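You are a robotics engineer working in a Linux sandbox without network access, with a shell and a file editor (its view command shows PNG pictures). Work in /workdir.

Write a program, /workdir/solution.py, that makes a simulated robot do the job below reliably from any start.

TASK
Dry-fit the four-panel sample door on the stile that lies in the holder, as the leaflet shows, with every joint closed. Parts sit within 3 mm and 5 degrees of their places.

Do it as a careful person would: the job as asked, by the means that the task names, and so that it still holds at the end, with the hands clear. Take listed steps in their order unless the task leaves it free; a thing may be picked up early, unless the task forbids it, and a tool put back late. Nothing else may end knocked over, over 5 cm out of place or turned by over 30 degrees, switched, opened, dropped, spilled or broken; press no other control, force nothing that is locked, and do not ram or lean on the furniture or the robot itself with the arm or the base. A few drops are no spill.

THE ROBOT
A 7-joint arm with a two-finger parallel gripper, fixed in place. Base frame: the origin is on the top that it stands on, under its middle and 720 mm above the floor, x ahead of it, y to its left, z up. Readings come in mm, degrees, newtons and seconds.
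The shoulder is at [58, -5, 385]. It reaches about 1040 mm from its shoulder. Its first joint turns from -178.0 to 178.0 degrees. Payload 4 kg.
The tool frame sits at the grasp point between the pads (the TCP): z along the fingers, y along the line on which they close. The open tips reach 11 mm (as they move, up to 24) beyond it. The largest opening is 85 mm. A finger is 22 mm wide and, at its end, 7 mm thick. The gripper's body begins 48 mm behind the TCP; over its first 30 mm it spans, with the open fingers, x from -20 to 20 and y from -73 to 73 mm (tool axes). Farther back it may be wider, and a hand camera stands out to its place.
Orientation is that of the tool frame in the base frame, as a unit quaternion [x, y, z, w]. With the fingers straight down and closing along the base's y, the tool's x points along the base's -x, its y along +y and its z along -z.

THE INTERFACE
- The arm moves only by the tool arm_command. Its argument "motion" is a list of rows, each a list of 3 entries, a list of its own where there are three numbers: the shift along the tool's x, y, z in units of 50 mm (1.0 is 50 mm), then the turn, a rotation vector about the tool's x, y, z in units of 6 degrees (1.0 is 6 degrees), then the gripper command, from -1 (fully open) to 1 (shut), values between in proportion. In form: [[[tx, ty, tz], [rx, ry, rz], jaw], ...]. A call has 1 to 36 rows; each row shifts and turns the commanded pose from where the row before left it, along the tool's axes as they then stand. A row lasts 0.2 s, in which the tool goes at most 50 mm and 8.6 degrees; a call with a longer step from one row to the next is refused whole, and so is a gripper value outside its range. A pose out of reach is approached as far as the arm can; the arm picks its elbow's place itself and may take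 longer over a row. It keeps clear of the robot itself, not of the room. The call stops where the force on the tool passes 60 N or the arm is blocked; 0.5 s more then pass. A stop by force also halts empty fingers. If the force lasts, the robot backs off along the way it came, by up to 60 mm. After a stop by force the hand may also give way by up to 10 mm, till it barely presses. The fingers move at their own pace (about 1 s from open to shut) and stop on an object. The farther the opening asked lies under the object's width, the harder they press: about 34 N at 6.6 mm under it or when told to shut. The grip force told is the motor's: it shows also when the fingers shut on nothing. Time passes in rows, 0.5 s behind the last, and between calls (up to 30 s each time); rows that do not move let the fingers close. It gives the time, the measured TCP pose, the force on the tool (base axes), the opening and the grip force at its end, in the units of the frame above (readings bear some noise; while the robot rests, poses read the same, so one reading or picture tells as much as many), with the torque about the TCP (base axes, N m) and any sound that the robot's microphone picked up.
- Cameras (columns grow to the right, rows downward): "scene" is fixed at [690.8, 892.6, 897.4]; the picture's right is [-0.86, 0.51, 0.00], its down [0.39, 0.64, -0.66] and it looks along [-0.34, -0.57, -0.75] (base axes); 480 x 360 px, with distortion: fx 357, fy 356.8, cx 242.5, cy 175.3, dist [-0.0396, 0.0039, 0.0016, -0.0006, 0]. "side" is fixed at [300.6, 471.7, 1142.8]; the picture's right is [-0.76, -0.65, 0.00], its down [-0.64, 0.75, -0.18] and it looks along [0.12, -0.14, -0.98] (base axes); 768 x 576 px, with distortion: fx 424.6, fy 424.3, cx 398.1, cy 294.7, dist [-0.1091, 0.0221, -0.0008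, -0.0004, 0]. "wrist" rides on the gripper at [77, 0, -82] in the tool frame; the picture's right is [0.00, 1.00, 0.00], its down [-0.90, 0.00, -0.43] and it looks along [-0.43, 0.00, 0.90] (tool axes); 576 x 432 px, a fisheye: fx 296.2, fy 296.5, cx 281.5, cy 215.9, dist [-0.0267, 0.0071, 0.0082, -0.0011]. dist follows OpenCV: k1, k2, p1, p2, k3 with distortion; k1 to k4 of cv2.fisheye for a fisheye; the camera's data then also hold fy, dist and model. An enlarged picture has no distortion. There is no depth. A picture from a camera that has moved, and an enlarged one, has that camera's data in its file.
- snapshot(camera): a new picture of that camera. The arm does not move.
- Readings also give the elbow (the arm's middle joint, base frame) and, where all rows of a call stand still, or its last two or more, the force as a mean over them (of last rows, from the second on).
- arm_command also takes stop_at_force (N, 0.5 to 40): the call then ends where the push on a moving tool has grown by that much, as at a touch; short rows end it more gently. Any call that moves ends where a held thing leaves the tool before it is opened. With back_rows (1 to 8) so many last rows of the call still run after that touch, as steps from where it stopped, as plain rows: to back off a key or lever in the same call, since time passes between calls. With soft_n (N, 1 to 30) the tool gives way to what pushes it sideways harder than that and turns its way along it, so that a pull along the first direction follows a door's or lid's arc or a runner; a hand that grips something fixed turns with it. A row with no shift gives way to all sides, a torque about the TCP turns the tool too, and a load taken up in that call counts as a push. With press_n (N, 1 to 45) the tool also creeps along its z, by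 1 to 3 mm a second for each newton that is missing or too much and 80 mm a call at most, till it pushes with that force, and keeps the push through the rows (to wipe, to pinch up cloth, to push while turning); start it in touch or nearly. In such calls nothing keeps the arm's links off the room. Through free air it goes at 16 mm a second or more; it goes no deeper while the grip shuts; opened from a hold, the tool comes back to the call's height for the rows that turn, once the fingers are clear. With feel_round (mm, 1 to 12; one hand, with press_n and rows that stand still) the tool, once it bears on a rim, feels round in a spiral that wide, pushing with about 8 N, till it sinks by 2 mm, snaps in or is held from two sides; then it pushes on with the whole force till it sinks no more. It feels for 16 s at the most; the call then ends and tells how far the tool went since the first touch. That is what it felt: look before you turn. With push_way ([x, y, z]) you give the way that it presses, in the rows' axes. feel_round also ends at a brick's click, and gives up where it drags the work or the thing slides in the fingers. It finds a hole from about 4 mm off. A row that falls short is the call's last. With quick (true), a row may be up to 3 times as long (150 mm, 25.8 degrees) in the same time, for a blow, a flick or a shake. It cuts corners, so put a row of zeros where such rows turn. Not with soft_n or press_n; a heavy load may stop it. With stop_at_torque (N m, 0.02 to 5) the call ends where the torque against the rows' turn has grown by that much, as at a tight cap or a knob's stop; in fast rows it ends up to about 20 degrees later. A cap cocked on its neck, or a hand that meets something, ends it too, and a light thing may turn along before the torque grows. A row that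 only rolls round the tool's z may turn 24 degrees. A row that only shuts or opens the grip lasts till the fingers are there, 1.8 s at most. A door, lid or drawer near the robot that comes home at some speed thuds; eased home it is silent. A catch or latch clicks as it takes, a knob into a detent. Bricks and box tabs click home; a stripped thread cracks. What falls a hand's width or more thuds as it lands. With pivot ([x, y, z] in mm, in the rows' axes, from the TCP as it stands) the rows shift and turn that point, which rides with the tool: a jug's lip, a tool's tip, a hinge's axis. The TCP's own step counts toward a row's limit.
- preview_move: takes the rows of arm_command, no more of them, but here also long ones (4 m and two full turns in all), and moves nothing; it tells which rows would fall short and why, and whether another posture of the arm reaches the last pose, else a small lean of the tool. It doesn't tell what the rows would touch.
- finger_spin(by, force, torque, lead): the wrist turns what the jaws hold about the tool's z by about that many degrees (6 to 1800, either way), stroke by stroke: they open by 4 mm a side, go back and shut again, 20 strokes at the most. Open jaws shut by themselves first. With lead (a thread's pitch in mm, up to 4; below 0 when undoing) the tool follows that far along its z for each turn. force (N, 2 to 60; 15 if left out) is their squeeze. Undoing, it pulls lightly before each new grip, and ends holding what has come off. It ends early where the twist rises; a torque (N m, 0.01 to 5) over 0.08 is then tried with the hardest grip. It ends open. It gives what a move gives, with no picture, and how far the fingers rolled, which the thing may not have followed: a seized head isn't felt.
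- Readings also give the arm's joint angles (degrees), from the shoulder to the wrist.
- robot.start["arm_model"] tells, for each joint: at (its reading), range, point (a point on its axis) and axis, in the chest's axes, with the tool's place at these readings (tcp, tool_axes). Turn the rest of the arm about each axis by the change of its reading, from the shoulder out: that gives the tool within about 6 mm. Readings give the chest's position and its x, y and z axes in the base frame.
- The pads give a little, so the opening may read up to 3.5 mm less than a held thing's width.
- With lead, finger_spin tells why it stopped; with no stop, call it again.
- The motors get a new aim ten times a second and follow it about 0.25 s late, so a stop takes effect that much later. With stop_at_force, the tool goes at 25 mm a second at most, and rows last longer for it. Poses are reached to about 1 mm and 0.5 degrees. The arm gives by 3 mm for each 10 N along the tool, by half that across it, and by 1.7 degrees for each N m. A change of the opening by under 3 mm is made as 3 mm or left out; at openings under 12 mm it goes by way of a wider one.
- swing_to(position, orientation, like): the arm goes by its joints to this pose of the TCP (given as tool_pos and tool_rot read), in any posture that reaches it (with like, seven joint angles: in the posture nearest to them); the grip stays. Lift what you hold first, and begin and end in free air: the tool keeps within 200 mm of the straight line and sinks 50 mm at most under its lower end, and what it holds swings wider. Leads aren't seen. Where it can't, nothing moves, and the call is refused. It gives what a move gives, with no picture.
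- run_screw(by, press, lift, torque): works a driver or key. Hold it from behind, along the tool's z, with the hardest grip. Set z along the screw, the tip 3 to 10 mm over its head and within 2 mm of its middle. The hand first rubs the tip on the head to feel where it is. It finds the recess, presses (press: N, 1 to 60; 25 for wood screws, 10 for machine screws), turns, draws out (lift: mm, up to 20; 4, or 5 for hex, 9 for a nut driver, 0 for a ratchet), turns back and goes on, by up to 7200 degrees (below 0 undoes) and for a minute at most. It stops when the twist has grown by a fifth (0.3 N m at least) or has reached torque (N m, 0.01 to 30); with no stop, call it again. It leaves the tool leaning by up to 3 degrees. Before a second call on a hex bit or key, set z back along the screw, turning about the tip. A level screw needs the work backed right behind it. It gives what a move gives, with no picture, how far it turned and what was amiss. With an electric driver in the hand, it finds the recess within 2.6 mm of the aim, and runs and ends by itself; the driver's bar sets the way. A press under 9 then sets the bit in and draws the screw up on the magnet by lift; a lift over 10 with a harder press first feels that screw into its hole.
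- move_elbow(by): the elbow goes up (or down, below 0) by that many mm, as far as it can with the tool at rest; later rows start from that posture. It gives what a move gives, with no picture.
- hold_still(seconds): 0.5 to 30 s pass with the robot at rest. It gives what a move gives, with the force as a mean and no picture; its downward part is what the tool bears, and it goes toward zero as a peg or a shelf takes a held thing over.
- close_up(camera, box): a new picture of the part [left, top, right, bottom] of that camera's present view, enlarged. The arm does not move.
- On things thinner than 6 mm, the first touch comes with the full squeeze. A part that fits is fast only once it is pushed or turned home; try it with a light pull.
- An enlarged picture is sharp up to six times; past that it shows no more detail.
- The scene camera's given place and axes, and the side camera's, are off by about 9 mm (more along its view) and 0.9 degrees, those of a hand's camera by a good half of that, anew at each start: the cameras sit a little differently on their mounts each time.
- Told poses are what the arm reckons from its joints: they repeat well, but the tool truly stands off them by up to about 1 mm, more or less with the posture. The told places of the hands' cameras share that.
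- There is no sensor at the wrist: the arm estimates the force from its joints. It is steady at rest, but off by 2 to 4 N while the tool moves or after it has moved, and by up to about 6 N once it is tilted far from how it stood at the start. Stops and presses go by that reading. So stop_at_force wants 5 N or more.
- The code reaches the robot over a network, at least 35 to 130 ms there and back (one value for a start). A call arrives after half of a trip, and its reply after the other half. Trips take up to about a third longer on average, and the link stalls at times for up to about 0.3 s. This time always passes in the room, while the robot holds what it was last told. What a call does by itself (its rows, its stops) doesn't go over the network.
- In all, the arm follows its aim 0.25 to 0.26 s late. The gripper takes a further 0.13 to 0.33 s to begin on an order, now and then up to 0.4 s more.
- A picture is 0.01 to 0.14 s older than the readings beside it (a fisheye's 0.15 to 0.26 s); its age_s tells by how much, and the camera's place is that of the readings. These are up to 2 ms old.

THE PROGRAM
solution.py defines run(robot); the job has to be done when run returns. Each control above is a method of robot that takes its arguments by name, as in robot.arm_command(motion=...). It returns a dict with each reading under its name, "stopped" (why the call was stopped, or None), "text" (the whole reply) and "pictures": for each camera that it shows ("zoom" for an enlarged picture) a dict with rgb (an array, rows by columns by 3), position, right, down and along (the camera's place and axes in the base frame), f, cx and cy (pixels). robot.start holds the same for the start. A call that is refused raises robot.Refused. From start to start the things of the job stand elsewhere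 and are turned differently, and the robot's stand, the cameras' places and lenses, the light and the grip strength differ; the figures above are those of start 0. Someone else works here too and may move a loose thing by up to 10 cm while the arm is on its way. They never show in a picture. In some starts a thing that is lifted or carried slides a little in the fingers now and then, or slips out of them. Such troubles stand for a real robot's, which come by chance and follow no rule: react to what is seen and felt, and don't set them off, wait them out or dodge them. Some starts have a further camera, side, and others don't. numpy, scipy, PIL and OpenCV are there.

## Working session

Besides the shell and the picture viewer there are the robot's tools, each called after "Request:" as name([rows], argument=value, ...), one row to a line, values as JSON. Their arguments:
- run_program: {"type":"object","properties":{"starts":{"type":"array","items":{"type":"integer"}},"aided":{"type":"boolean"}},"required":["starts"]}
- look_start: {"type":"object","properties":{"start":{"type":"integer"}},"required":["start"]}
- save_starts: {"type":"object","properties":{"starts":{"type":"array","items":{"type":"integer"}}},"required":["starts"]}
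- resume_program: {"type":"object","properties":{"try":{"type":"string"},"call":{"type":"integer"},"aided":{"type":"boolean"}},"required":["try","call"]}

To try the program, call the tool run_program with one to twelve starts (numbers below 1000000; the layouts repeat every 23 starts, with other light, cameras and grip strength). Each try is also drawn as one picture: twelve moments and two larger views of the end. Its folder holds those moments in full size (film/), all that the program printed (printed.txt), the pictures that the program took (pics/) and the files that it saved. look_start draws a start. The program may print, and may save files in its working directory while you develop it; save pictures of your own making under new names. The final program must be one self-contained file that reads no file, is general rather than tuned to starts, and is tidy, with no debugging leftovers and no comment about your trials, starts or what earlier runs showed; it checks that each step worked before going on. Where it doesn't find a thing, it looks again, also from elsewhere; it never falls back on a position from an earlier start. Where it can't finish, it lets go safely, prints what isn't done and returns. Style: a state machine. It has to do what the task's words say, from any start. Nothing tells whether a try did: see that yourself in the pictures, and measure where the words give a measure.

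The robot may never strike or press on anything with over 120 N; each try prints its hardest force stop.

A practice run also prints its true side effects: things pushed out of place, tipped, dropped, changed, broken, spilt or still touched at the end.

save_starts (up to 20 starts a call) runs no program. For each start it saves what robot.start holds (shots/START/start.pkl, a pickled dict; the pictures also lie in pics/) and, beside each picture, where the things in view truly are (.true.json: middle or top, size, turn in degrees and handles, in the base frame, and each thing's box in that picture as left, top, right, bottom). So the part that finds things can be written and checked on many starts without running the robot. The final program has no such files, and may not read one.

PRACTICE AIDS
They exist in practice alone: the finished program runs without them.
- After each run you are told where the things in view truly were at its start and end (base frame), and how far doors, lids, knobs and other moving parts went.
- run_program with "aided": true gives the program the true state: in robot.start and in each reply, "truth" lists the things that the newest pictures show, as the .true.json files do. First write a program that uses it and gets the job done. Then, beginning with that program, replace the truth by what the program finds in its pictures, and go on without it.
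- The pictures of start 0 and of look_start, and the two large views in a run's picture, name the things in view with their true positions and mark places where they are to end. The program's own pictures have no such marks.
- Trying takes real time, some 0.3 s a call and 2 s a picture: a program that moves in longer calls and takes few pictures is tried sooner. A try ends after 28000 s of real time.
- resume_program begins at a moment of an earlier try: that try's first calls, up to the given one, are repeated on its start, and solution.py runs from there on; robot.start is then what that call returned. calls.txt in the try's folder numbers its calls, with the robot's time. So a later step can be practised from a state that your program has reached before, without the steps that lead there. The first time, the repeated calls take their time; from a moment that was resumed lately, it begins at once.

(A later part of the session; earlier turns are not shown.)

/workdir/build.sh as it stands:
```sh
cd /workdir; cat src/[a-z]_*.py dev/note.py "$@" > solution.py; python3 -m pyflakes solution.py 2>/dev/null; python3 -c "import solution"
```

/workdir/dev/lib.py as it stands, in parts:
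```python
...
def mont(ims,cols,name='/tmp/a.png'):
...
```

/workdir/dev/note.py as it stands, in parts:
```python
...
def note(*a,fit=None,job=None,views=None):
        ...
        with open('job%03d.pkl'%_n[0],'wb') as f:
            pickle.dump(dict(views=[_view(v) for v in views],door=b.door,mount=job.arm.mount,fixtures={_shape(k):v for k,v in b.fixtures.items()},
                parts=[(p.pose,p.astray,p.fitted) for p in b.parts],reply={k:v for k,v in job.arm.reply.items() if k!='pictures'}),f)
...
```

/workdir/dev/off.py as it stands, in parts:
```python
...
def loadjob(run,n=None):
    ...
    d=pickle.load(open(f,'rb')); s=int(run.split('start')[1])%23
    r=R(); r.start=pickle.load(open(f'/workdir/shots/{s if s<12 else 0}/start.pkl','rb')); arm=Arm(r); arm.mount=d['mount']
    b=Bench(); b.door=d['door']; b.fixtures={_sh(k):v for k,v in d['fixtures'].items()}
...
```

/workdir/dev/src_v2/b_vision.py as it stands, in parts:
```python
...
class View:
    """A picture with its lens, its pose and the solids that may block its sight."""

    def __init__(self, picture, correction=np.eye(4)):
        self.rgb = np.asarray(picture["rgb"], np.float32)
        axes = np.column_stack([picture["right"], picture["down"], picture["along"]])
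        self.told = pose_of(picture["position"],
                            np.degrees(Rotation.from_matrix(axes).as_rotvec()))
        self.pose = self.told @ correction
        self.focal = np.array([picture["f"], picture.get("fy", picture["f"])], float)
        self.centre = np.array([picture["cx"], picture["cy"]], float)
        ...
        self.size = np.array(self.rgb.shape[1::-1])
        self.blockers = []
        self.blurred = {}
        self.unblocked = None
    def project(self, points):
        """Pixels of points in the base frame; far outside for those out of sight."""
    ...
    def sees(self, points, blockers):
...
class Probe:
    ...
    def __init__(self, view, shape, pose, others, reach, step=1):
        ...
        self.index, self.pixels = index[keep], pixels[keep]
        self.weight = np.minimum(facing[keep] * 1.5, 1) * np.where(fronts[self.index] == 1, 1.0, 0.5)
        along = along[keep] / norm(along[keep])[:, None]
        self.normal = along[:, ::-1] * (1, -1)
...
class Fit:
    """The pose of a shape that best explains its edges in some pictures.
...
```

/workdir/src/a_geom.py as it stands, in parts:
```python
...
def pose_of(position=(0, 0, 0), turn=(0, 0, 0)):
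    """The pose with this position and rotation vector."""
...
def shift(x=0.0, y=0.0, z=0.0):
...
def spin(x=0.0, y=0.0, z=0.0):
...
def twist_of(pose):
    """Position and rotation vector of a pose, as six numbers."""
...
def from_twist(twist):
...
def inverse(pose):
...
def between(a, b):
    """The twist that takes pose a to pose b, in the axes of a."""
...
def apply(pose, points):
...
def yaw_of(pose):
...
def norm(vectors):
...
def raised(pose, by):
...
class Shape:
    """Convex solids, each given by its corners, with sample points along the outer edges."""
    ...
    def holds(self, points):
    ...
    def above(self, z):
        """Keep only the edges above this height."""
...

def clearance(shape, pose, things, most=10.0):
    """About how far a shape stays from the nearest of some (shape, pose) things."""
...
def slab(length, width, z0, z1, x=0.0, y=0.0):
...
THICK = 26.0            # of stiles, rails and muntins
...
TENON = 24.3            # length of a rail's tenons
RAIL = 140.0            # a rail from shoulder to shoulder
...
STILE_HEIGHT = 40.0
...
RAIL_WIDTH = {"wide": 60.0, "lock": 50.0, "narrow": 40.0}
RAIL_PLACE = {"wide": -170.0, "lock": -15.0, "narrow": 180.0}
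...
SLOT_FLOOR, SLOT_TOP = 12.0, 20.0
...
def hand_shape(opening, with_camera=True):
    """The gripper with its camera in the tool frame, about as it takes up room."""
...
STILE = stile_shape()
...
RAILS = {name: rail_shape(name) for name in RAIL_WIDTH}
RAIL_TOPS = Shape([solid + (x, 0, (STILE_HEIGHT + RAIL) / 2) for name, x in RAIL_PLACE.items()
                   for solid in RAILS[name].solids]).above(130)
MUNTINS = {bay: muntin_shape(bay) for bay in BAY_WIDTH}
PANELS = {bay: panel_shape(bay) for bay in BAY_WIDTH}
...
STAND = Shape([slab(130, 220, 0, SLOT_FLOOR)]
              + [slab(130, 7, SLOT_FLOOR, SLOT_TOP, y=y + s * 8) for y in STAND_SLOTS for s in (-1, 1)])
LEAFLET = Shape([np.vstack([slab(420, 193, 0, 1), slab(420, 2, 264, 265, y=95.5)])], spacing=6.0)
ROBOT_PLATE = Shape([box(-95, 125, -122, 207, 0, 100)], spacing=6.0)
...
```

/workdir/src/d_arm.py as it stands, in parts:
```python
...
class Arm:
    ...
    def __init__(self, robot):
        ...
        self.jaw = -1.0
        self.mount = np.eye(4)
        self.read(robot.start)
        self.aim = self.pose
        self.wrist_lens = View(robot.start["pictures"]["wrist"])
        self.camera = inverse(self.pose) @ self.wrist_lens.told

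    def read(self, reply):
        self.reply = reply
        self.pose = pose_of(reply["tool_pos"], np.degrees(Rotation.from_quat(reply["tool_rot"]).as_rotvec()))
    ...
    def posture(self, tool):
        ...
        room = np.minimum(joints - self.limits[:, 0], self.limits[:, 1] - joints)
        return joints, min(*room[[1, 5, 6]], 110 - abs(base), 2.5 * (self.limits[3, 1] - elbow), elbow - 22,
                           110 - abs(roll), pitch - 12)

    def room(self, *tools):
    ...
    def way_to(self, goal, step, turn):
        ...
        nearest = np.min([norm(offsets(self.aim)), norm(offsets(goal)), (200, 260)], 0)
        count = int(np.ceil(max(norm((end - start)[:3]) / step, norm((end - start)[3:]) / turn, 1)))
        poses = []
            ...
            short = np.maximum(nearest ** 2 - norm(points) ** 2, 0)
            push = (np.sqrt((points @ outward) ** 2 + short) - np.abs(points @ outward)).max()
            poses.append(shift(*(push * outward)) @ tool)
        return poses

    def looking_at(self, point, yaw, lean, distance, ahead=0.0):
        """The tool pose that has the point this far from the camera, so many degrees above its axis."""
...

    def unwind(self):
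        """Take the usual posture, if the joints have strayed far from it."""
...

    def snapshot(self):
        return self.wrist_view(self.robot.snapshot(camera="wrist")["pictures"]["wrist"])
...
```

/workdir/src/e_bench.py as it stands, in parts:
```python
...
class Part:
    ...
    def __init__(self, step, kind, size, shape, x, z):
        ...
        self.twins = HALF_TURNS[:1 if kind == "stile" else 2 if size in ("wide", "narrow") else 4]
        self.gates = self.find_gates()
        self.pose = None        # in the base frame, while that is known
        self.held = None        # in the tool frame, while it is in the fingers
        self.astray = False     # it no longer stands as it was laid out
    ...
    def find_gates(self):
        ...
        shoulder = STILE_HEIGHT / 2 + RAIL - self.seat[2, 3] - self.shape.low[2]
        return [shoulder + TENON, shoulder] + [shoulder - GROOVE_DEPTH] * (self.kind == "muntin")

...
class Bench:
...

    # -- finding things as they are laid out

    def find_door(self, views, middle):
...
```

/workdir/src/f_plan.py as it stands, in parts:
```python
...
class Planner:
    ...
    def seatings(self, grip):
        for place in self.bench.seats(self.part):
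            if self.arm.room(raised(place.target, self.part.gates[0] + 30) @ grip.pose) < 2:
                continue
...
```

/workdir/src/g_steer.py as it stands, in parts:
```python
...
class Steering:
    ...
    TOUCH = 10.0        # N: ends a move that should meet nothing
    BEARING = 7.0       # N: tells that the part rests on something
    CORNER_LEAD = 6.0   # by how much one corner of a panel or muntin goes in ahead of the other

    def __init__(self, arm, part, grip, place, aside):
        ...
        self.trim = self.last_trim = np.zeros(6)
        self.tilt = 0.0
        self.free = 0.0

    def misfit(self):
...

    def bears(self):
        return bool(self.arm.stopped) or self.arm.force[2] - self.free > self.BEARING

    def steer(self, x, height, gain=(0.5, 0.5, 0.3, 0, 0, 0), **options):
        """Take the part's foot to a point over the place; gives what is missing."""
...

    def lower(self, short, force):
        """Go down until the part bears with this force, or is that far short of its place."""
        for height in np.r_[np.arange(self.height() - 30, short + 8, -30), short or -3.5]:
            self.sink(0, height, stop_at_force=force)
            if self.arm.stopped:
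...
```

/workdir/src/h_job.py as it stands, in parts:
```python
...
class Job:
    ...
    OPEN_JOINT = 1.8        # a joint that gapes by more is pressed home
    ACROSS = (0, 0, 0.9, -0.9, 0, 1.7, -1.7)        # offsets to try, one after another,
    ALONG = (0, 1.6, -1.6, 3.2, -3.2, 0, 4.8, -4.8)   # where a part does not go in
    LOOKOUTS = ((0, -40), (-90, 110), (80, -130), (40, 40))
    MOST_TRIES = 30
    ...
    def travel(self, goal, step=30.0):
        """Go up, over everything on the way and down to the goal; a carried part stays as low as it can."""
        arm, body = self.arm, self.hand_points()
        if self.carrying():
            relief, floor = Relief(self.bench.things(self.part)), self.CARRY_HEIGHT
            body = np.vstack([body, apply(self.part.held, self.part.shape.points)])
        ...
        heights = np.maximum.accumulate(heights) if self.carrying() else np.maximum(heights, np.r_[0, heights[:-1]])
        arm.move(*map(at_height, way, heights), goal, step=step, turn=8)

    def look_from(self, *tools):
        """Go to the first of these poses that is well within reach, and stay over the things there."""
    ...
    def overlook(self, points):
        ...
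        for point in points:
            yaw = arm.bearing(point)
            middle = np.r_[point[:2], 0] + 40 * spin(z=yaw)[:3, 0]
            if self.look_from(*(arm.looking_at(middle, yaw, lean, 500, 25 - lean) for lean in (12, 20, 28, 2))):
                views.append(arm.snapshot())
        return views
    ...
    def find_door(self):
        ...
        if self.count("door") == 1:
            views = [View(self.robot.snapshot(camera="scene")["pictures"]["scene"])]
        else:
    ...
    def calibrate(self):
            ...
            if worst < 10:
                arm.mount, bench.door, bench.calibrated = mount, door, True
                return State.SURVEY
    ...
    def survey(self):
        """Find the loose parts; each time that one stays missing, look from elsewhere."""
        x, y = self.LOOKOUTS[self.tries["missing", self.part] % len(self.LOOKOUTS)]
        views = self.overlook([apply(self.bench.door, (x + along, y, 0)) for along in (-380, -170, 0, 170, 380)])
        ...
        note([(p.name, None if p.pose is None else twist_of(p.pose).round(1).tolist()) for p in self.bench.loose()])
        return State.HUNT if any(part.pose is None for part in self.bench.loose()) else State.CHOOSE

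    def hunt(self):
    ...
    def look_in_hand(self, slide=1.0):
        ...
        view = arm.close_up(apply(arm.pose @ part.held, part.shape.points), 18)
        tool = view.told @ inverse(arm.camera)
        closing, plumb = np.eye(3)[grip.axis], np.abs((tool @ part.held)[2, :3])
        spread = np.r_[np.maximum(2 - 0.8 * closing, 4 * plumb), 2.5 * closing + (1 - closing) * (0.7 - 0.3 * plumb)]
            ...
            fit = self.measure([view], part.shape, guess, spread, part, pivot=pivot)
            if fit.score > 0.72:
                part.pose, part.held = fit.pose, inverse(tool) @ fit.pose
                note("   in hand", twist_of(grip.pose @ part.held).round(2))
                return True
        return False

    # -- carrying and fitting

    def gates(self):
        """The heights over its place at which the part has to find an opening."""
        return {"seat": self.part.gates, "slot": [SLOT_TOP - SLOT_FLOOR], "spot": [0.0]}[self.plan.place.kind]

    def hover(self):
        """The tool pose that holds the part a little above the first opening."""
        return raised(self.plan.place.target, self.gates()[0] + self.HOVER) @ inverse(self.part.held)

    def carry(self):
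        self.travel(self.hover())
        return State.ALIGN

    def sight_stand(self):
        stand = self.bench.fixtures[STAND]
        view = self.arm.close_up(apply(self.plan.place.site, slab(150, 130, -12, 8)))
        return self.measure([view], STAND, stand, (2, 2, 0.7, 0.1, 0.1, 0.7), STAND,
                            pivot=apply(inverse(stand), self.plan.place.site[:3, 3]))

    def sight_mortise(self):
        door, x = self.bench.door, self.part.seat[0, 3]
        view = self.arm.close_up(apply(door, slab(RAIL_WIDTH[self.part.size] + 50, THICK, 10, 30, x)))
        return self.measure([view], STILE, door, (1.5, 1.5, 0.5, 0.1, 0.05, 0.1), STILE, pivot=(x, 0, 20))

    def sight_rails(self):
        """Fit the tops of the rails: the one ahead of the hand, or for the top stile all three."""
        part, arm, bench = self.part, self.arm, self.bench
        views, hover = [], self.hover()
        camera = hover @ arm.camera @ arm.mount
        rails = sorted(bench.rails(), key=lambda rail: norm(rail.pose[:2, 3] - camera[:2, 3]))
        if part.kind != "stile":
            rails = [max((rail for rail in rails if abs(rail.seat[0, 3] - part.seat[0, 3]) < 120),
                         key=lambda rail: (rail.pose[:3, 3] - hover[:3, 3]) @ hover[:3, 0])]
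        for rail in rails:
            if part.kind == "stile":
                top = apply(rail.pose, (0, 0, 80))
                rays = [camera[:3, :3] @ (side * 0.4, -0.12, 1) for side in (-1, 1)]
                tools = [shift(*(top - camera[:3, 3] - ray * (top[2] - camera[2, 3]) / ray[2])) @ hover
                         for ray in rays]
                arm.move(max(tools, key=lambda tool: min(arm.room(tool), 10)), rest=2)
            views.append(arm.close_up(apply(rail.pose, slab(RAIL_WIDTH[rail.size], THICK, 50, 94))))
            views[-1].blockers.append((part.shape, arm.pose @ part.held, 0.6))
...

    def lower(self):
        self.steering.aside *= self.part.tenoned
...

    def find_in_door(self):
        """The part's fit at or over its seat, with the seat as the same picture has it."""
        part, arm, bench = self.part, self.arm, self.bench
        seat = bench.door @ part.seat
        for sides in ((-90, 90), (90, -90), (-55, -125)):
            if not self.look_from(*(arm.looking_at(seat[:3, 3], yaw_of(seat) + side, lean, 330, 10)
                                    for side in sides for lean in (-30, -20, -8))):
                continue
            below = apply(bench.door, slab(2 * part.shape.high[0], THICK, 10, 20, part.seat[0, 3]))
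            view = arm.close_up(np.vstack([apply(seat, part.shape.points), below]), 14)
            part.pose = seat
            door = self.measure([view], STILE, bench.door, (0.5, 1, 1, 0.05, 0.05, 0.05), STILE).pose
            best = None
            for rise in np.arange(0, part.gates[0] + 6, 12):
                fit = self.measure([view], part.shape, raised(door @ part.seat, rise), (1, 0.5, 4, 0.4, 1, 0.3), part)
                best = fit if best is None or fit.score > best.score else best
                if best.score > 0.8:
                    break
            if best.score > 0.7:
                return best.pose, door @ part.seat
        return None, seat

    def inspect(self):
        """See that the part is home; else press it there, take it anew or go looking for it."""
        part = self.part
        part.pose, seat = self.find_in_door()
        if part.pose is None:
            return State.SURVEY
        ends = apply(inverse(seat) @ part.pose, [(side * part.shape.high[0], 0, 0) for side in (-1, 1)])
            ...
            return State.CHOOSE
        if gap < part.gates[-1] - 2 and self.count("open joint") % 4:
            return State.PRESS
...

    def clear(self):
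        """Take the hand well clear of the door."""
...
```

View /tmp/a.png

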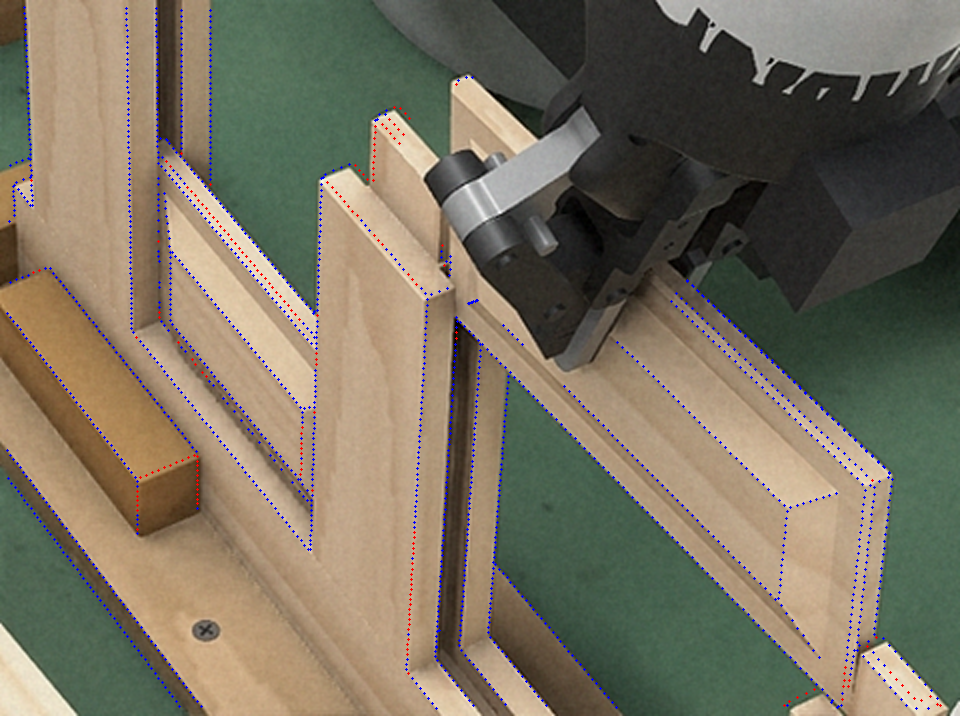

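```bash
cd /workdir; sed -n '254,278p;374,398p' runs/021_start3/log.txt | cut -c1-260 | sed 's/  */ /g'; cat > dev/t22.py <<'E'
exec(open('/workdir/dev/off.py').read())
arm,b,V=loadjob(sys.argv[1],int(sys.argv[2]))
mont([v.rgb.astype(np.uint8) for v in V],int(sys.argv[3]) if len(sys.argv)>3 else 4)
E
python3 dev/t22.py 021_start3 76 2
```

```text
== GRASP short muntin (step 4) 350.8 [70.0, 55.9, 32.9, 67.7, -17.2, 73.6, -128.9]
 fit [-0.02 0.24 0.15 -0.06 0.13 0.01] sup [0.91 0.99 0.87 1. 0.83 0.99] seen [ 29. 170. 17. 148. 15. 60.] score 0.98 #49
opening 26.1 force [0.01 1.58 0.8 ] off [-0.34 0.24 -0.34 -0.14 0.01 -0.16]
 fit [-0.57 0.63 -0.39 0.02 0.05 0.12] sup [0.9 0.93 0.97 0.95 0.97 0.92] seen [19. 90. 28. 73. 8. 37.] score 0.92 #50
 in hand [-0.15 0.97 -0.63 0.19 0.07 0.01]
== RECOVER short muntin (step 4) 360.3 [68.1, 62.5, 30.8, 79.9, -21.3, 55.3, -123.7]
== SURVEY short muntin (step 4) 368.9 [69.7, 42.5, 36.9, 67.3, -12.3, 86.2, -125.1]
survey #51
place [(1.0, array([1., 1.])), (1.0, array([1., 1.])), (1.0, array([1., 1.])), (0.41, array([0.29, 0.58]))]
place [(0.87, array([0.94, 0.85])), (0.87, array([0.94, 0.85])), (0.87, array([0.94, 0.85])), (0.87, array([0.94, 0.85]))]
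slots [[0.8, 0.51, 0.53, 0.44], [0.47, 0.81, 0.43, 0.47]]
place [(0.89, array([1. , 0.89])), (0.89, array([1. , 0.89])), (0.5, array([0.38, 0.51]))]
place [(0.97, array([0.89, 0.98])), (0.97, array([0.89, 0.98])), (0.48, array([0.37, 0.51]))]
[('short muntin (step 4)', None), ('long muntin (step 4)', [421.5, 145.4, 14.0, 0.0, -0.0, 88.9]), ('short panel (step 5)', [370.9, 652.3, 43.4, 0.2, 0.8, 104.4]), ('long panel (step 5)', [313.0, 636.7, 44.6, -1.1, -0.9, 104.3]), ('top stile (step 6)', [348.2,
== HUNT short muntin (step 4) 383.9 [75.3, 46.3, 19.3, 38.9, -15.2, 84.4, 5.9]
hull [3.7]
hunt short muntin (step 4) [424. 386. 21. 113. 117. -4.] #52
hull [7.1 6.99 6.87]
fallen [(0.75, 1514), (0.4, 1067), (0.74, 1515), (0.57, 1088), (0.73, 1512), (0.57, 1088)]
found [ 424.6 386. 14.3 -122.5 -131.3 0.3] 0.7551135722297123 [0.67 0.78 0.73 0.78 0.71 0.74] #53
== CHOOSE short muntin (step 4) 408.9 [54.7, 35.9, 2.3, 77.7, 1.7, 66.7, 83.2]
== APPROACH short muntin (step 4) 408.9 [54.7, 35.9, 2.3, 77.7, 1.7, 66.7, 83.2]
plan 4.3 [ 18. 0. 17. 178. -0. 23.] 1 aside 0 short 0 seat [265. 179. 121. -0. 0. -90.] tilts 14.874941866046633 15.009133775070572
 fit [-1.38 0.63 0.31 0.18 0.26 0.08] sup [0.96 1. 0.94 1. 0.95 0.99] seen [ 29. 172. 25. 154. 16. 57.] score 0.99 #54
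== GRASP short muntin (step 4) 420.3 [78.0, 63.0, 56.7, 67.2, -36.8, 80.2, -113.9]
 fit [ 0.8 -0.32 -0.69 0.01 -0.04 0.02] sup [0.67 0.85 0.91 0.8 0.77 0.82] seen [ 5. 193. 6. 119. 3. 80.] score 0.86 #71
opening 15.9 force [-0.03 1.23 0.45] off [-0.49 0.38 -0.12 -0.44 -0.06 -0.1 ]
 fit [-1.41 0.44 1.21 0.51 0.27 -0.01] sup [0.81 0.85 0.8 0.83 0.85 0.83] seen [ 5. 140. 5. 89. 2. 72.] score 0.87 #72
 in hand [-0.92 1.02 0.99 0.92 0.21 -0.2 ]
== CARRY short panel (step 5) 553.3 [67.0, 67.8, 18.9, 48.8, -30.6, 59.3, -121.7]
== RECOVER short panel (step 5) 555.2 [66.1, 53.5, 13.8, 69.5, -21.0, 54.8, -90.5]
== SURVEY short panel (step 5) 562.8 [66.3, 44.1, 15.9, 56.8, -17.7, 76.3, -95.8]
survey #73
place [(1.0, array([1., 1.])), (1.0, array([1., 1.])), (0.69, array([0.8 , 0.38])), (0.4, array([0.26, 0.57]))]
place [(0.83, array([0.9 , 0.82])), (0.83, array([0.9 , 0.82])), (0.83, array([0.9 , 0.82])), (0.83, array([0.9 , 0.82]))]
slots [[0.46, 0.49, 0.47, 0.52]]
place [(0.88, array([0.95, 0.89])), (0.88, array([0.95, 0.89])), (0.88, array([0.95, 0.89])), (0.49, array([0.36, 0.5 ]))]
[('short panel (step 5)', None), ('long panel (step 5)', None), ('top stile (step 6)', [348.0, 272.2, 20.2, -0.1, 0.0, 90.7])]
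== HUNT short panel (step 5) 578.0 [75.1, 46.4, 18.5, 38.6, -14.4, 84.6, 5.7]
hull [4.67]
hunt long panel (step 5) [304. 642. 51. 9. -14. -74.] #74
hull [6.54 6.53 6.47]
fallen [(0.9, 1238), (0.9, 1232), (0.9, 1234)]
found [306.1 634.2 45.9 -10.8 -13.5 103.7] 0.9001919291742813 [0.65 0.91 0.95 0.89 0.9 0.89] #75
hull [4.87]
hunt short panel (step 5) [388. 510. 9. 73. -35. -43.] #76
hull [8.54 8.52 8.43]
fallen [(0.61, 2056), (0.62, 2058), (0.61, 2056)]
== CHOOSE short panel (step 5) 609.2 [72.4, 47.6, 21.3, 59.3, -13.3, 75.6, 92.9]
== SURVEY short panel (step 5) 609.2 [72.4, 47.6, 21.3, 59.3, -13.3, 75.6, 92.9]
```

View /tmp/a.png

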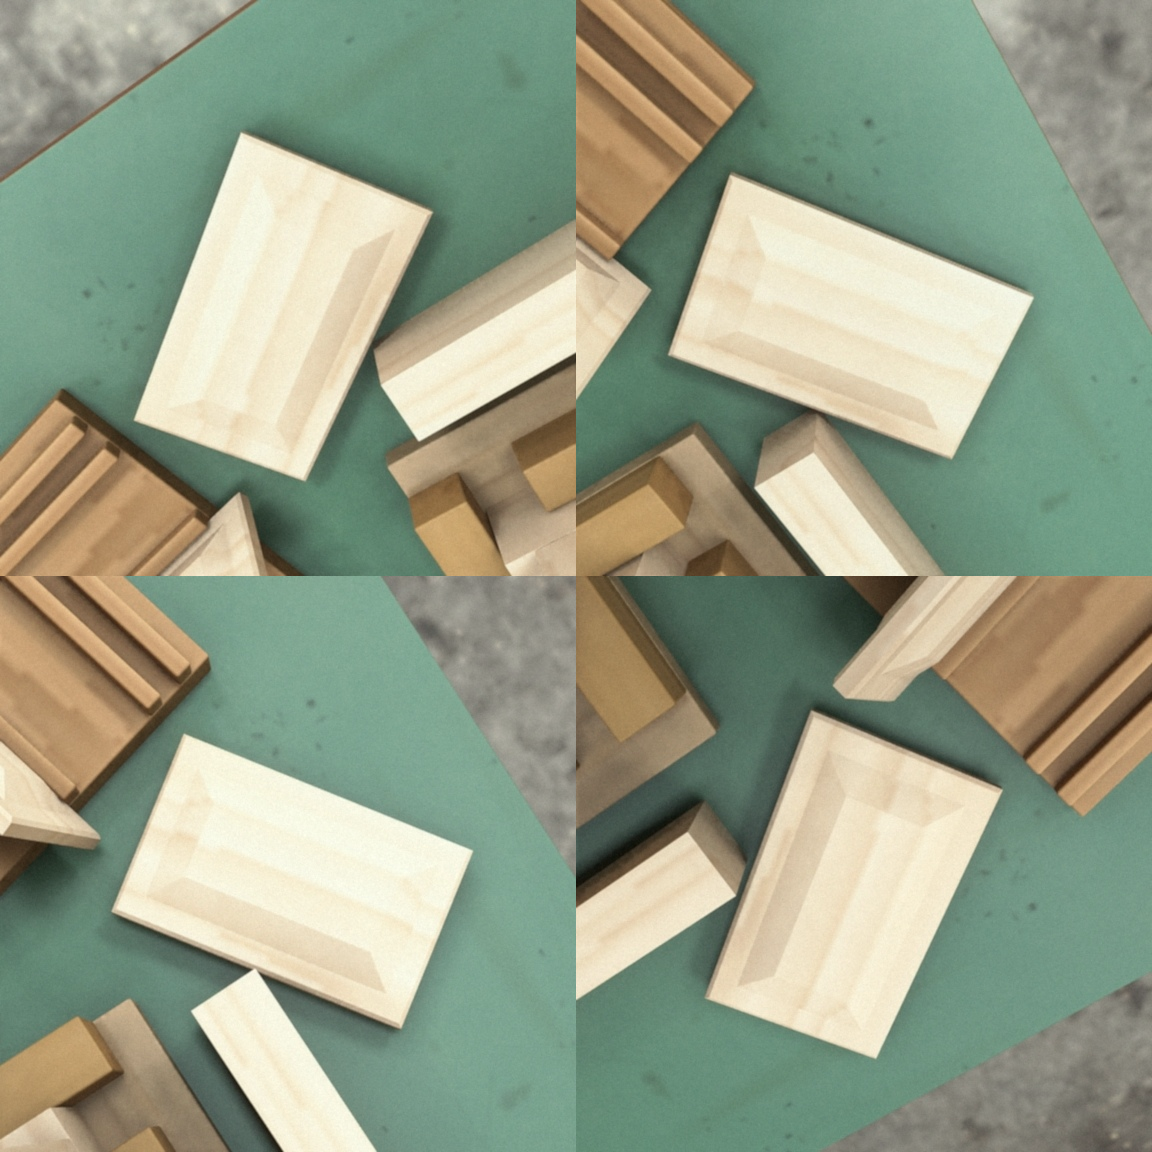

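```bash
cd /workdir; cp -r src dev/src_v3; python3 - <<'E'
import re
def sub(f,a,b,n=1):
    s=open(f).read(); assert s.count(a)>=1,(f,a); open(f,'w').write(s.replace(a,b) if n==0 else s.replace(a,b,n))
def cut(f,a,b,new):
    s=open(f).read(); i=s.index(a); j=s.index(b,i); open(f,'w').write(s[:i]+new+s[j:])
G,V,A,B,P,S,J=['src/'+x+'.py' for x in 'a_geom b_vision d_arm e_bench f_plan g_steer h_job'.split()]
# geometry
sub(G,'def clearance(','''def assembly(things, spacing=2.0):
    """One shape made of some (shape, pose) things."""
    return Shape([apply(pose, solid) for shape, pose in things for solid in shape.solids], spacing)


def clearance(''')
cut(G,'RAIL_TOPS = ','MUNTINS = ','''STANDING_RAILS = [(RAILS[name], shift(x, 0, (STILE_HEIGHT + RAIL) / 2)) for name, x in RAIL_PLACE.items()]
RAIL_TOPS = assembly(STANDING_RAILS).above(130)
FRAME = assembly(STANDING_RAILS + [(STILE, np.eye(4))]).above(6)
''')
# vision
sub(V,'''    def __init__(self, picture, correction=np.eye(4)):
''','''    def __init__(self, picture):
''')
sub(V,'''        self.told = pose_of(picture["position"],
                            np.degrees(Rotation.from_matrix(axes).as_rotvec()))
        self.pose = self.told @ correction
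''','''        self.pose = self.told = pose_of(picture["position"], np.degrees(Rotation.from_matrix(axes).as_rotvec()))
''')
sub(V,'''    def clear(self):''','''    def frame(self, points, margin):
        """The box for an enlarged picture that holds those of the points that are in sight."""
        pixels = self.project(points[self.sees(points, [])])
        if not len(pixels):
            return [0, 0, *self.size.tolist()]
        low, high = pixels.min(0) - margin, pixels.max(0) + margin
        half = np.clip((high - low) / 2, self.size[0] / 12, self.size / 2)
        middle = np.clip((low + high) / 2, half, self.size - half)
        return np.r_[middle - half, middle + half].round().tolist()

    def clear(self):''')
sub(V,'''        self.weight = np.minimum(facing[keep] * 1.5, 1) * np.where(fronts[self.index] == 1, 1.0, 0.5)
''','''        crease = np.sqrt(np.clip(1 - shape.faces[self.index].prod(1).sum(1), 0, 1))
        self.weight = np.minimum(facing[keep] * 1.5, 1) * np.where(fronts[self.index] == 1, 1.0, crease / 2)
''')
# arm
sub(A,'''        self.mount = np.eye(4)
        self.read(robot.start)
        self.aim = self.pose
        self.wrist_lens = View(robot.start["pictures"]["wrist"])
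        self.camera = inverse(self.pose) @ self.wrist_lens.told
''','''        self.read(robot.start)
        self.aim = self.pose
        self.lenses = {name: View(robot.start["pictures"][name]) for name in ("wrist", "scene")}
        self.camera = inverse(self.pose) @ self.lenses["wrist"].told
        self.mounts = {"wrist": np.eye(4)}      # how each calibrated camera sits, from its told pose
        self.anchors = {}                       # shifts that make a camera agree with the place at hand
''')
sub(A,'''        return joints, min(*room[[1, 5, 6]], 110 - abs(base), 2.5 * (self.limits[3, 1] - elbow), elbow - 22,
                           110 - abs(roll), pitch - 12)
''','''        return joints, min(*room[[1, 5, 6]], 110 + base, 98 - base, lift + 8, elbow - 22,
                           2.5 * (self.limits[3, 1] - elbow), 110 - abs(roll), pitch - 12)
''')
sub(A,'''            push = (np.sqrt((points @ outward) ** 2 + short) - np.abs(points @ outward)).max()
            poses.append(shift(*(push * outward)) @ tool)
''','''            push = (np.sqrt((points @ outward) ** 2 + short) - np.abs(points @ outward)).max()
            while self.posture(shift(*(push * outward)) @ tool)[0][1] < most_back:
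                push += 10
            poses.append(shift(*(push * outward)) @ tool)
''')
sub(A,'''        count = int(np.ceil(max(norm((end - start)[:3]) / step''','''        most_back = min(self.posture(self.aim)[0][1], self.posture(goal)[0][1], 0) - 2
        count = int(np.ceil(max(norm((end - start)[:3]) / step''')
sub(A,'''    def unwind(self):''','''    def raise_elbow(self):
        """Bring the elbow back up where it has swung out sideways."""
        lift = self.posture(self.aim)[0][1]
        sunk = self.shoulder[2] + self.links[0] * np.cos(np.radians(lift)) - self.reply["elbow"][2]
        if sunk > 25:
            self.read(self.robot.move_elbow(by=float(sunk)))
            note("elbow", sunk, self.reply["joint angles"], self.stopped, between(self.aim, self.pose))

    def unwind(self):''')
s=open(A).read(); s=s[:s.index('    def snapshot(self):')]+'''    def snapshot(self, camera="wrist"):
        return self.placed(View(self.robot.snapshot(camera=camera)["pictures"][camera]), camera)

    def close_up(self, points, margin=10.0, camera="wrist"):
        """An enlarged picture round some points."""
        lens = self.lenses[camera]
        if camera == "wrist":
            lens.told = self.pose @ self.camera
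        frame = self.placed(lens, camera).frame(points, margin)
        return self.placed(View(self.robot.close_up(camera=camera, box=frame)["pictures"]["zoom"]), camera)

    def placed(self, view, camera):
        """The view with its camera's true pose, and with the hand in its way."""
        view.pose = self.anchors.get(camera, np.eye(4)) @ view.told @ self.mounts.get(camera, np.eye(4))
        view.blockers = [(hand_shape(round(self.opening), with_camera=camera != "wrist"), self.pose, 1.0)]
        return view
'''
open(A,'w').write(s)
# bench
cut(B,'        self.gates = self.find_gates()','        self.pose = None','''        self.gates = self.find_gates()
        self.clear = self.gates[0] + (0 if self.tenoned else TENON)     # the height at which it clears the door
''')
sub(B,'return [shoulder + TENON, shoulder] + [shoulder','return [shoulder] + [shoulder')
sub(P,'self.part.gates[0] + 30','self.part.clear + 30')
# steering
sub(S,'''    BEARING = 7.0       # N: tells that the part rests on something
    CORNER_LEAD = 6.0   # by how much one corner of a panel or muntin goes in ahead of the other
''','''    DEPTH = 3.6         # how far a part is eased into an opening
''')
sub(S,'''        self.tilt = 0.0
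        self.free = 0.0
''','')
cut(S,'    def bears(self):','    def steer(','''    def higher_end(self):
        misfit = self.misfit()
        return misfit[2] + np.radians(abs(misfit[4])) * self.half_length

''')
cut(S,'    def steer(','    def lower(','''    def steer(self, height, gain=(0.5, 0.5, 0.3, 0, 0, 0), **options):
        """Take the part's foot to a height over the place; gives what is missing."""
        goal = np.r_[self.aside, height, 0, 0, 0]
        tool = self.place.site @ from_twist(goal + self.trim) @ self.place.rest @ inverse(self.part.held)
        self.arm.follow([tool], step=6, turn=1.5, rest=2, **options)
        if not self.grip.holds(self.arm.opening):
            raise Trouble("the part slipped out")
        error = goal - self.misfit()
        self.last_trim, self.trim = self.trim, np.clip(self.trim + np.multiply(gain, error), -2, 2)
        note("      steer", goal[:3].round(1), error.round(2), self.arm.force.round(1))
        return error

    def sink(self, height, **options):
        self.steer(height, (0.3, 0.3, 0, 0, 0, 0), **options)

    def square_up(self, height):
        """Turn the part in free air until it stands as it should."""
        slack = np.array([0.5, 1.5, 1]) * np.r_[1, [min(np.degrees(0.35 / self.half_length), 0.4)] * 2]
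        for count in range(14):
            error = self.steer(height, (0.5,) * 6)
            if (np.abs(error[3:]) < slack * (1 + count / 14)).all():
                self.trim[3:] = self.last_trim[3:]
                break

    def ease_in(self, gate):
        """Line the part up just over an opening and ease it in; False if the hand is held up."""
        if self.height() > gate + 14:
            self.steer(gate + 8, stop_at_force=self.TOUCH)
            if self.arm.stopped:
                return False
        height = min(self.height(), gate + 8)
        for count in range(8):
            height = max(height - 2.5, min(height, gate + 2.2) - 0.1)
            error = self.steer(height)
            if height < gate + 2.4 and norm(error[:2]) < 0.3 + 0.04 * count:
                break
        self.trim[:2] = self.last_trim[:2]
        self.sink(gate - 0.8)
        self.sink(gate - self.DEPTH)
        return not self.arm.stopped and self.height() < gate - self.DEPTH / 2

''')
sub(S,'self.sink(0, height, stop','self.sink(height, stop')
# job
cut(J,'    ACROSS = ','    LOOKOUTS','''    NUDGES = ((0, 0), (0, 0), (0, 1), (0, -1), (0.9, 0), (-0.9, 0),     # offsets along and across the door to try,
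              (0, 0), (0, 1.8), (0, -1.8), (2, 0), (-2, 0))             # in turn, where a part does not go in
''')
sub(J,'''        arm, body = self.arm, self.hand_points()
''','''        arm, body = self.arm, self.hand_points()
        arm.anchors = {}
''')
sub(J,'''goal, step=step, turn=8)
''','''goal, step=step, turn=8)
        arm.raise_elbow()
''')
sub(J,'''            yaw = arm.bearing(point)
            middle = np.r_[point[:2], 0] + 40 * spin(z=yaw)[:3, 0]
            if self.look_from(*(arm.looking_at(middle, yaw, lean, 500, 25 - lean) for lean in (12, 20, 28, 2))):
''','''            yaws = [arm.bearing(point) + turn for turn in (0, -45, 45, -90, 90)]
            if self.look_from(*(arm.looking_at(apply(spin(z=yaw), (40, 0, 0)) + (*point[:2], 0), yaw, lean, 500, 25 - lean)
                                for yaw in yaws for lean in (12, 20, 28, 2, -8))):
''')
sub(J,'''    # -- finding things
''','''    def anchor(self, camera, views, shape, pose, spread, *without, pivot):
        """Shift a camera, till the hand next travels, so that it shows a thing where that is taken to be."""
        for view in views if self.carrying() else ():
            view.blockers.append((self.part.shape, view.hand @ self.part.held, 0.6))
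        fit = self.measure(views, shape, pose, spread, self.part, *without, pivot=pivot)
        if fit.score < 0.6 or fit.count < 30:
            return False
        self.arm.anchors[camera] = pose @ inverse(fit.pose)
        for view in views:
            view.pose = self.arm.anchors[camera] @ view.pose
        return True

    # -- finding things
''')
sub(A,'''        view.blockers = [(hand_shape(round(self.opening), with_camera=camera''','''        view.hand = self.pose
        view.blockers = [(hand_shape(round(self.opening), with_camera=camera''')
sub(V,'''        self.blockers = []
''','''        self.hand = None
        self.blockers = []
''')
sub(J,'views = [View(self.robot.snapshot(camera="scene")["pictures"]["scene"])]','views = [self.arm.snapshot("scene")]')
sub(J,'arm.mount, bench.door, bench.calibrated','arm.mounts["wrist"], bench.door, bench.calibrated')
sub(J,'''        x, y = self.LOOKOUTS[self.tries["missing", self.part] % len(self.LOOKOUTS)]''','''        x, y = self.LOOKOUTS[(self.tries[State.SURVEY, self.part] - 1) % len(self.LOOKOUTS)]''')
sub(J,'''        return State.HUNT if any(part.pose is None for part in self.bench.loose()) else State.CHOOSE
''','''        if "scene" not in self.arm.mounts:
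            self.calibrate_scene()
        return State.HUNT if any(part.pose is None for part in self.bench.loose()) else State.CHOOSE

    def calibrate_scene(self):
        """Find how the fixed camera sits, from the things that the hand camera has found."""
        arm, door = self.arm, self.bench.door
        things, view = assembly(self.bench.things(ROBOT_PLATE, LEAFLET), 4.0), arm.snapshot("scene")
        eye = view.told[:3, 3]
        fit = Fit([view], things, np.eye(4), (9, 9, 9, 0.9, 0.9, 0.9), pivot=eye)
        note("scene coarse", fit.score, fit.count)
        views = [arm.close_up(apply(fit.pose @ door, slab(220, 200, -30, 60, x, -30)), 0, "scene")
                 for x in (-330, -110, 110, 330)]
        for spread in (5, 3):
            fit = Fit(views, things, fit.pose, np.repeat((spread, spread / 15), 3), pivot=eye)
        note("scene", twist_of(inverse(view.told) @ inverse(fit.pose) @ view.told), fit.score, fit.count)
        if fit.score > 0.65:
            arm.mounts["scene"] = inverse(view.told) @ inverse(fit.pose) @ view.told
''')
sub(J,'''        tool = view.told @ inverse(arm.camera)
        closing''','''        tool = view.hand
        closing''')
sub(J,'''            if fit.score > 0.72:
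                part.pose''','''            if fit.score > 0.72:
                if "scene" in arm.anchors:
                    both = self.measure([view] + self.scene_views(fit.pose), part.shape, fit.pose,
                                        (1.5, 1, 1.5, 0.7, 1, 0.4), part)
                    fit = both if both.score > 0.72 else fit
                part.pose''')
sub(J,'''    # -- carrying and fitting
''','''    def scene_views(self, pose, below=0.0):
        """Enlarged pictures from the fixed camera of the part in some pose, and of what is round and below it."""
        corners = apply(pose, self.part.shape.corners() * 1.1)
        halves = [corners[:4], corners[4:]] if self.part.kind == "stile" else [corners]
        return [self.arm.close_up(np.vstack([half, half - (0, 0, below)]), 6, "scene") for half in halves]

    # -- carrying and fitting
''')
cut(J,'    def gates(self):','    def lower(self):','''    def gates(self):
        """The heights over its place at which the part has to find an opening."""
        return {"seat": self.part.gates, "slot": [SLOT_TOP - SLOT_FLOOR], "spot": []}[self.plan.place.kind]

    def clear_height(self):
        return self.part.clear if self.plan.place.kind == "seat" else sum(self.gates())

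    def hover(self):
        """The tool pose that holds the part a little above all that is at its place."""
        return raised(self.plan.place.target, self.clear_height() + self.HOVER) @ inverse(self.part.held)

    def carry(self):
        self.travel(self.hover())
        return State.ALIGN

    def rail_views(self):
        """Pictures of the tops of the rails: the one ahead of the hand, or for the top stile all three."""
        part, arm, hover = self.part, self.arm, self.hover()
        camera, views = hover @ arm.camera, []
        rails = sorted(self.bench.rails(), key=lambda rail: norm(rail.pose[:2, 3] - camera[:2, 3]))
        if part.kind != "stile":
            rails = [max((rail for rail in rails if abs(rail.seat[0, 3] - part.seat[0, 3]) < 120),
                         key=lambda rail: (rail.pose[:3, 3] - hover[:3, 3]) @ hover[:3, 0])]
        for rail in rails:
            if part.kind == "stile":
                top = apply(rail.pose, (0, 0, 80))
                rays = [camera[:3, :3] @ (side * 0.4, -0.12, 1) for side in (-1, 1)]
                tools = [shift(*(top - camera[:3, 3] - ray * (top[2] - camera[2, 3]) / ray[2])) @ hover
                         for ray in rays]
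                arm.move(max(tools, key=lambda tool: min(arm.room(tool), 10)), rest=2)
            views.append(arm.close_up(apply(rail.pose, slab(RAIL_WIDTH[rail.size], THICK, 50, 94))))
        if part.kind == "stile":
            arm.move(hover)
        return views

    def sight_place(self):
        """Set both cameras right on what the part is to go into; False if neither shows it."""
        part, arm, bench, place = self.part, self.arm, self.bench, self.plan.place
        mouth = place.site[:3, 3] + (0, 0, self.gates()[0])
        if place.kind == "slot":
            shape, pose, same = STAND, bench.fixtures[STAND], [STAND]
            views = [arm.close_up(apply(place.site, slab(150, 130, -12, 8)))]
        elif part.kind == "rail":
            shape, pose, same = STILE, bench.door, [STILE]
            views = [arm.close_up(mouth + apply(spin(z=yaw_of(pose)), slab(RAIL_WIDTH[part.size] + 50, THICK, -10, 10)))]
        else:
            shape, pose, same, views = RAIL_TOPS, bench.door, bench.rails(), self.rail_views()
        yaw = 0.7 if place.kind == "slot" else 0.3 if part.kind == "stile" else 0.05
        spread, pivot = (1.5, 1.5, 0.6, 0.1, 0.05, yaw), apply(inverse(pose), mouth)
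        self.anchor("wrist", views, shape, pose, spread, *same, pivot=pivot)
        if "scene" in arm.mounts:
            views = self.scene_views(raised(place.target, self.gates()[0] + 25), 55)
            self.anchor("scene", views, shape, pose, spread, *same, pivot=pivot)
        return bool(arm.anchors)

    def align(self):
        """See the part and its place with the hand turned as it now is, and square the part up over it."""
        part, place = self.part, self.plan.place
        self.arm.anchors = {}
        if not self.look_in_hand():
            return State.SET_DOWN
        if place.kind != "spot":
            if self.sight_place():
                self.look_in_hand()
            elif self.count("unseen") > 3:
                return State.SET_DOWN
        nudge = self.NUDGES[self.tries["blocked", part] % len(self.NUDGES)]
        self.steering = Steering(self.arm, part, self.plan.grip, place, nudge)
        self.steering.square_up(self.clear_height() + 12)
        return State.ENTER

    def enter(self):
        """Ease the part through its openings; where it is held up, lift it and start anew."""
        steering = self.steering
        for gate in self.gates():
            entered = steering.ease_in(gate)
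            if entered and self.part.kind != "rail":
                self.look_in_hand(0.5)
                entered = steering.higher_end() < gate - (1.0 if "scene" in self.arm.anchors else 0.0)
                note("   higher end", round(steering.higher_end() - gate, 2), steering.misfit())
            if not entered:
                note("BLOCKED at", steering.misfit().round(2), gate, self.arm.force)
                self.arm.follow([raised(self.arm.aim, self.clear_height() + self.HOVER - steering.height())], step=4)
                return State.ALIGN if self.count("blocked") % len(self.NUDGES) else State.PARK
        return State.LOWER

''')
cut(J,'    def find_in_door(self):','    def inspect(self):','''    def find_in_door(self):
        """The pose of the part at or over its seat, if it shows there."""
        part, arm, bench = self.part, self.arm, self.bench
        seat = part.pose = bench.door @ part.seat
        shape, same = (STILE, [STILE]) if part.kind == "rail" else (FRAME, [STILE, *bench.rails()])
        region = np.vstack([apply(seat, part.shape.corners() * 1.2), apply(bench.door, [(part.seat[0, 3], 0, 10)])])
        views = []
        for sides, leans in (((90, -90, 0, 180), (20, 10, 30)), ((-90, 90), (-30, -20, -8)), ((-55, -125), (-30, -8))):
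            if not self.look_from(*(arm.looking_at(seat[:3, 3], yaw_of(seat) + side, lean, 300, 5)
                                    for side in sides for lean in leans)):
                continue
            shots = {"wrist": [arm.close_up(region)]}
            if "scene" in arm.mounts:
                shots["scene"] = self.scene_views(seat, 25)
            for camera, new in shots.items():
                if self.anchor(camera, new, shape, bench.door, (1, 1, 0.7, 0.1, 0.05, 0.05), *same, pivot=part.seat[:3, 3]):
                    views += new
            best = None
            for rise in np.arange(0, part.clear + 6, 12) if len(views) > 1 else ():
                fit = self.measure(views, part.shape, raised(seat, rise), (1, 0.7, 4, 0.4, 1, 0.3), part)
                best = fit if best is None or fit.score > best.score else best
                if best.score > 0.85:
                    break
            if best and best.score > 0.75 and best.covariance[2, 2] < 0.1:
                return best.pose
        return None

''')
sub(J,'''        part.pose, seat = self.find_in_door()
''','''        part.pose, seat = self.find_in_door(), self.bench.door @ part.seat
''')
sub(J,'if gap < part.gates[-1] - 2 and','if gap < part.gates[-1] - 2 and')
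sub(J,'rest=0) \n','rest=0)\n')
s=open('dev/note.py').read().replace("mount=job.arm.mount","mount=job.arm.mounts"); open('dev/note.py','w').write(s)
s=open('dev/off.py').read().replace("arm.mount=d['mount']","arm.mounts=d['mount'] if isinstance(d['mount'],dict) else {'wrist':d['mount']}"); open('dev/off.py','w').write(s)
E
sh build.sh; grep -n "arm.mount\b\|\.mount\b\|wrist_lens" src/*.py
```

```text
(no output)
```

Request:
run_program(starts=[0,2])

```text
start 0: the program ran to its end; ended at 709 s after 477 calls; force stops 0; side effects: none; picture: runs/023_start0/film.png
truly, at the start (base frame, mm): door stile middle [368.0, 292.0, 20.0], turned 93.0 degrees; wide door rail middle [223.0, -103.0, 104.0], turned 92.0 degrees; lock rail middle [423.0, -96.0, 104.0], turned 92.0 degrees; narrow door rail middle [323.0, -99.0, 104.0], turned 92.0 degrees; short raised panel middle [395.0, 632.0, 47.0], turned 101.0 degrees; short raised panel middle [277.0, 609.0, 47.0], turned 101.0 degrees; short muntin middle [433.0, 411.0, 15.0], turned 85.0 degrees; long raised panel middle [336.0, 621.0, 47.0], turned 101.0 degrees; long raised panel middle [218.0, 597.0, 47.0], turned 101.0 degrees; long muntin middle [428.0, 190.0, 15.0], turned 95.0 degrees; door stile middle [265.0, 270.0, 32.0], turned 90.0 degrees; rail block middle [323.0, -99.0, 17.0], turned 92.0 degrees
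truly, at the end (base frame, mm): door stile middle [266.0, 271.0, 212.0], turned 90.0 degrees; wide door rail middle [266.0, 101.0, 122.0], turned 90.0 degrees; lock rail middle [266.0, 256.0, 122.0], turned 90.0 degrees; narrow door rail middle [266.0, 451.0, 122.0], turned 90.0 degrees; short raised panel middle [265.0, 180.0, 79.0], turned -90.0 degrees; short raised panel middle [266.0, 181.0, 164.0], turned -90.0 degrees; short muntin middle [266.0, 181.0, 122.0], turned 90.0 degrees; long raised panel middle [266.0, 355.0, 164.0], turned -90.0 degrees; long raised panel middle [266.0, 357.0, 79.0], turned 90.0 degrees; long muntin middle [266.0, 356.0, 122.0], turned 90.0 degrees; door stile middle [265.0, 271.0, 32.0], turned 90.0 degrees
The door is fitted, with every joint closed.

start 2: the program ran to its end; ended at 920 s after 571 calls; force stops 0; side effects: none; picture: runs/023_start2/film.png
truly, at the start (base frame, mm): door stile middle [365.0, -146.0, 20.0], turned 47.0 degrees; wide door rail middle [-55.0, -218.0, 104.0], turned 53.0 degrees; lock rail middle [105.0, -338.0, 104.0], turned 53.0 degrees; narrow door rail middle [25.0, -278.0, 104.0], turned 53.0 degrees; short raised panel middle [684.0, 148.0, 47.0], turned 61.0 degrees; short raised panel middle [579.0, 206.0, 47.0], turned 61.0 degrees; short muntin middle [537.0, -76.0, 15.0], turned 43.0 degrees; long raised panel middle [631.0, 177.0, 47.0], turned 61.0 degrees; long raised panel middle [526.0, 235.0, 47.0], turned 61.0 degrees; long muntin middle [341.0, -262.0, 15.0], turned 49.0 degrees; door stile middle [308.0, -67.0, 32.0], turned 45.0 degrees
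truly, at the end (base frame, mm): door stile middle [308.0, -68.0, 212.0], turned 45.0 degrees; wide door rail middle [187.0, -188.0, 122.0], turned 45.0 degrees; lock rail middle [297.0, -78.0, 122.0], turned 45.0 degrees; narrow door rail middle [435.0, 59.0, 122.0], turned 45.0 degrees; short raised panel middle [244.0, -132.0, 164.0], turned -135.0 degrees; short raised panel middle [244.0, -131.0, 79.0], turned 45.0 degrees; short muntin middle [244.0, -132.0, 122.0], turned 45.0 degrees; long raised panel middle [368.0, -8.0, 164.0], turned 45.0 degrees; long raised panel middle [367.0, -8.0, 79.0], turned 45.0 degrees; long muntin middle [368.0, -8.0, 122.0], turned -135.0 degrees; door stile middle [308.0, -68.0, 32.0], turned 45.0 degrees
The door is fitted, with every joint closed.
```

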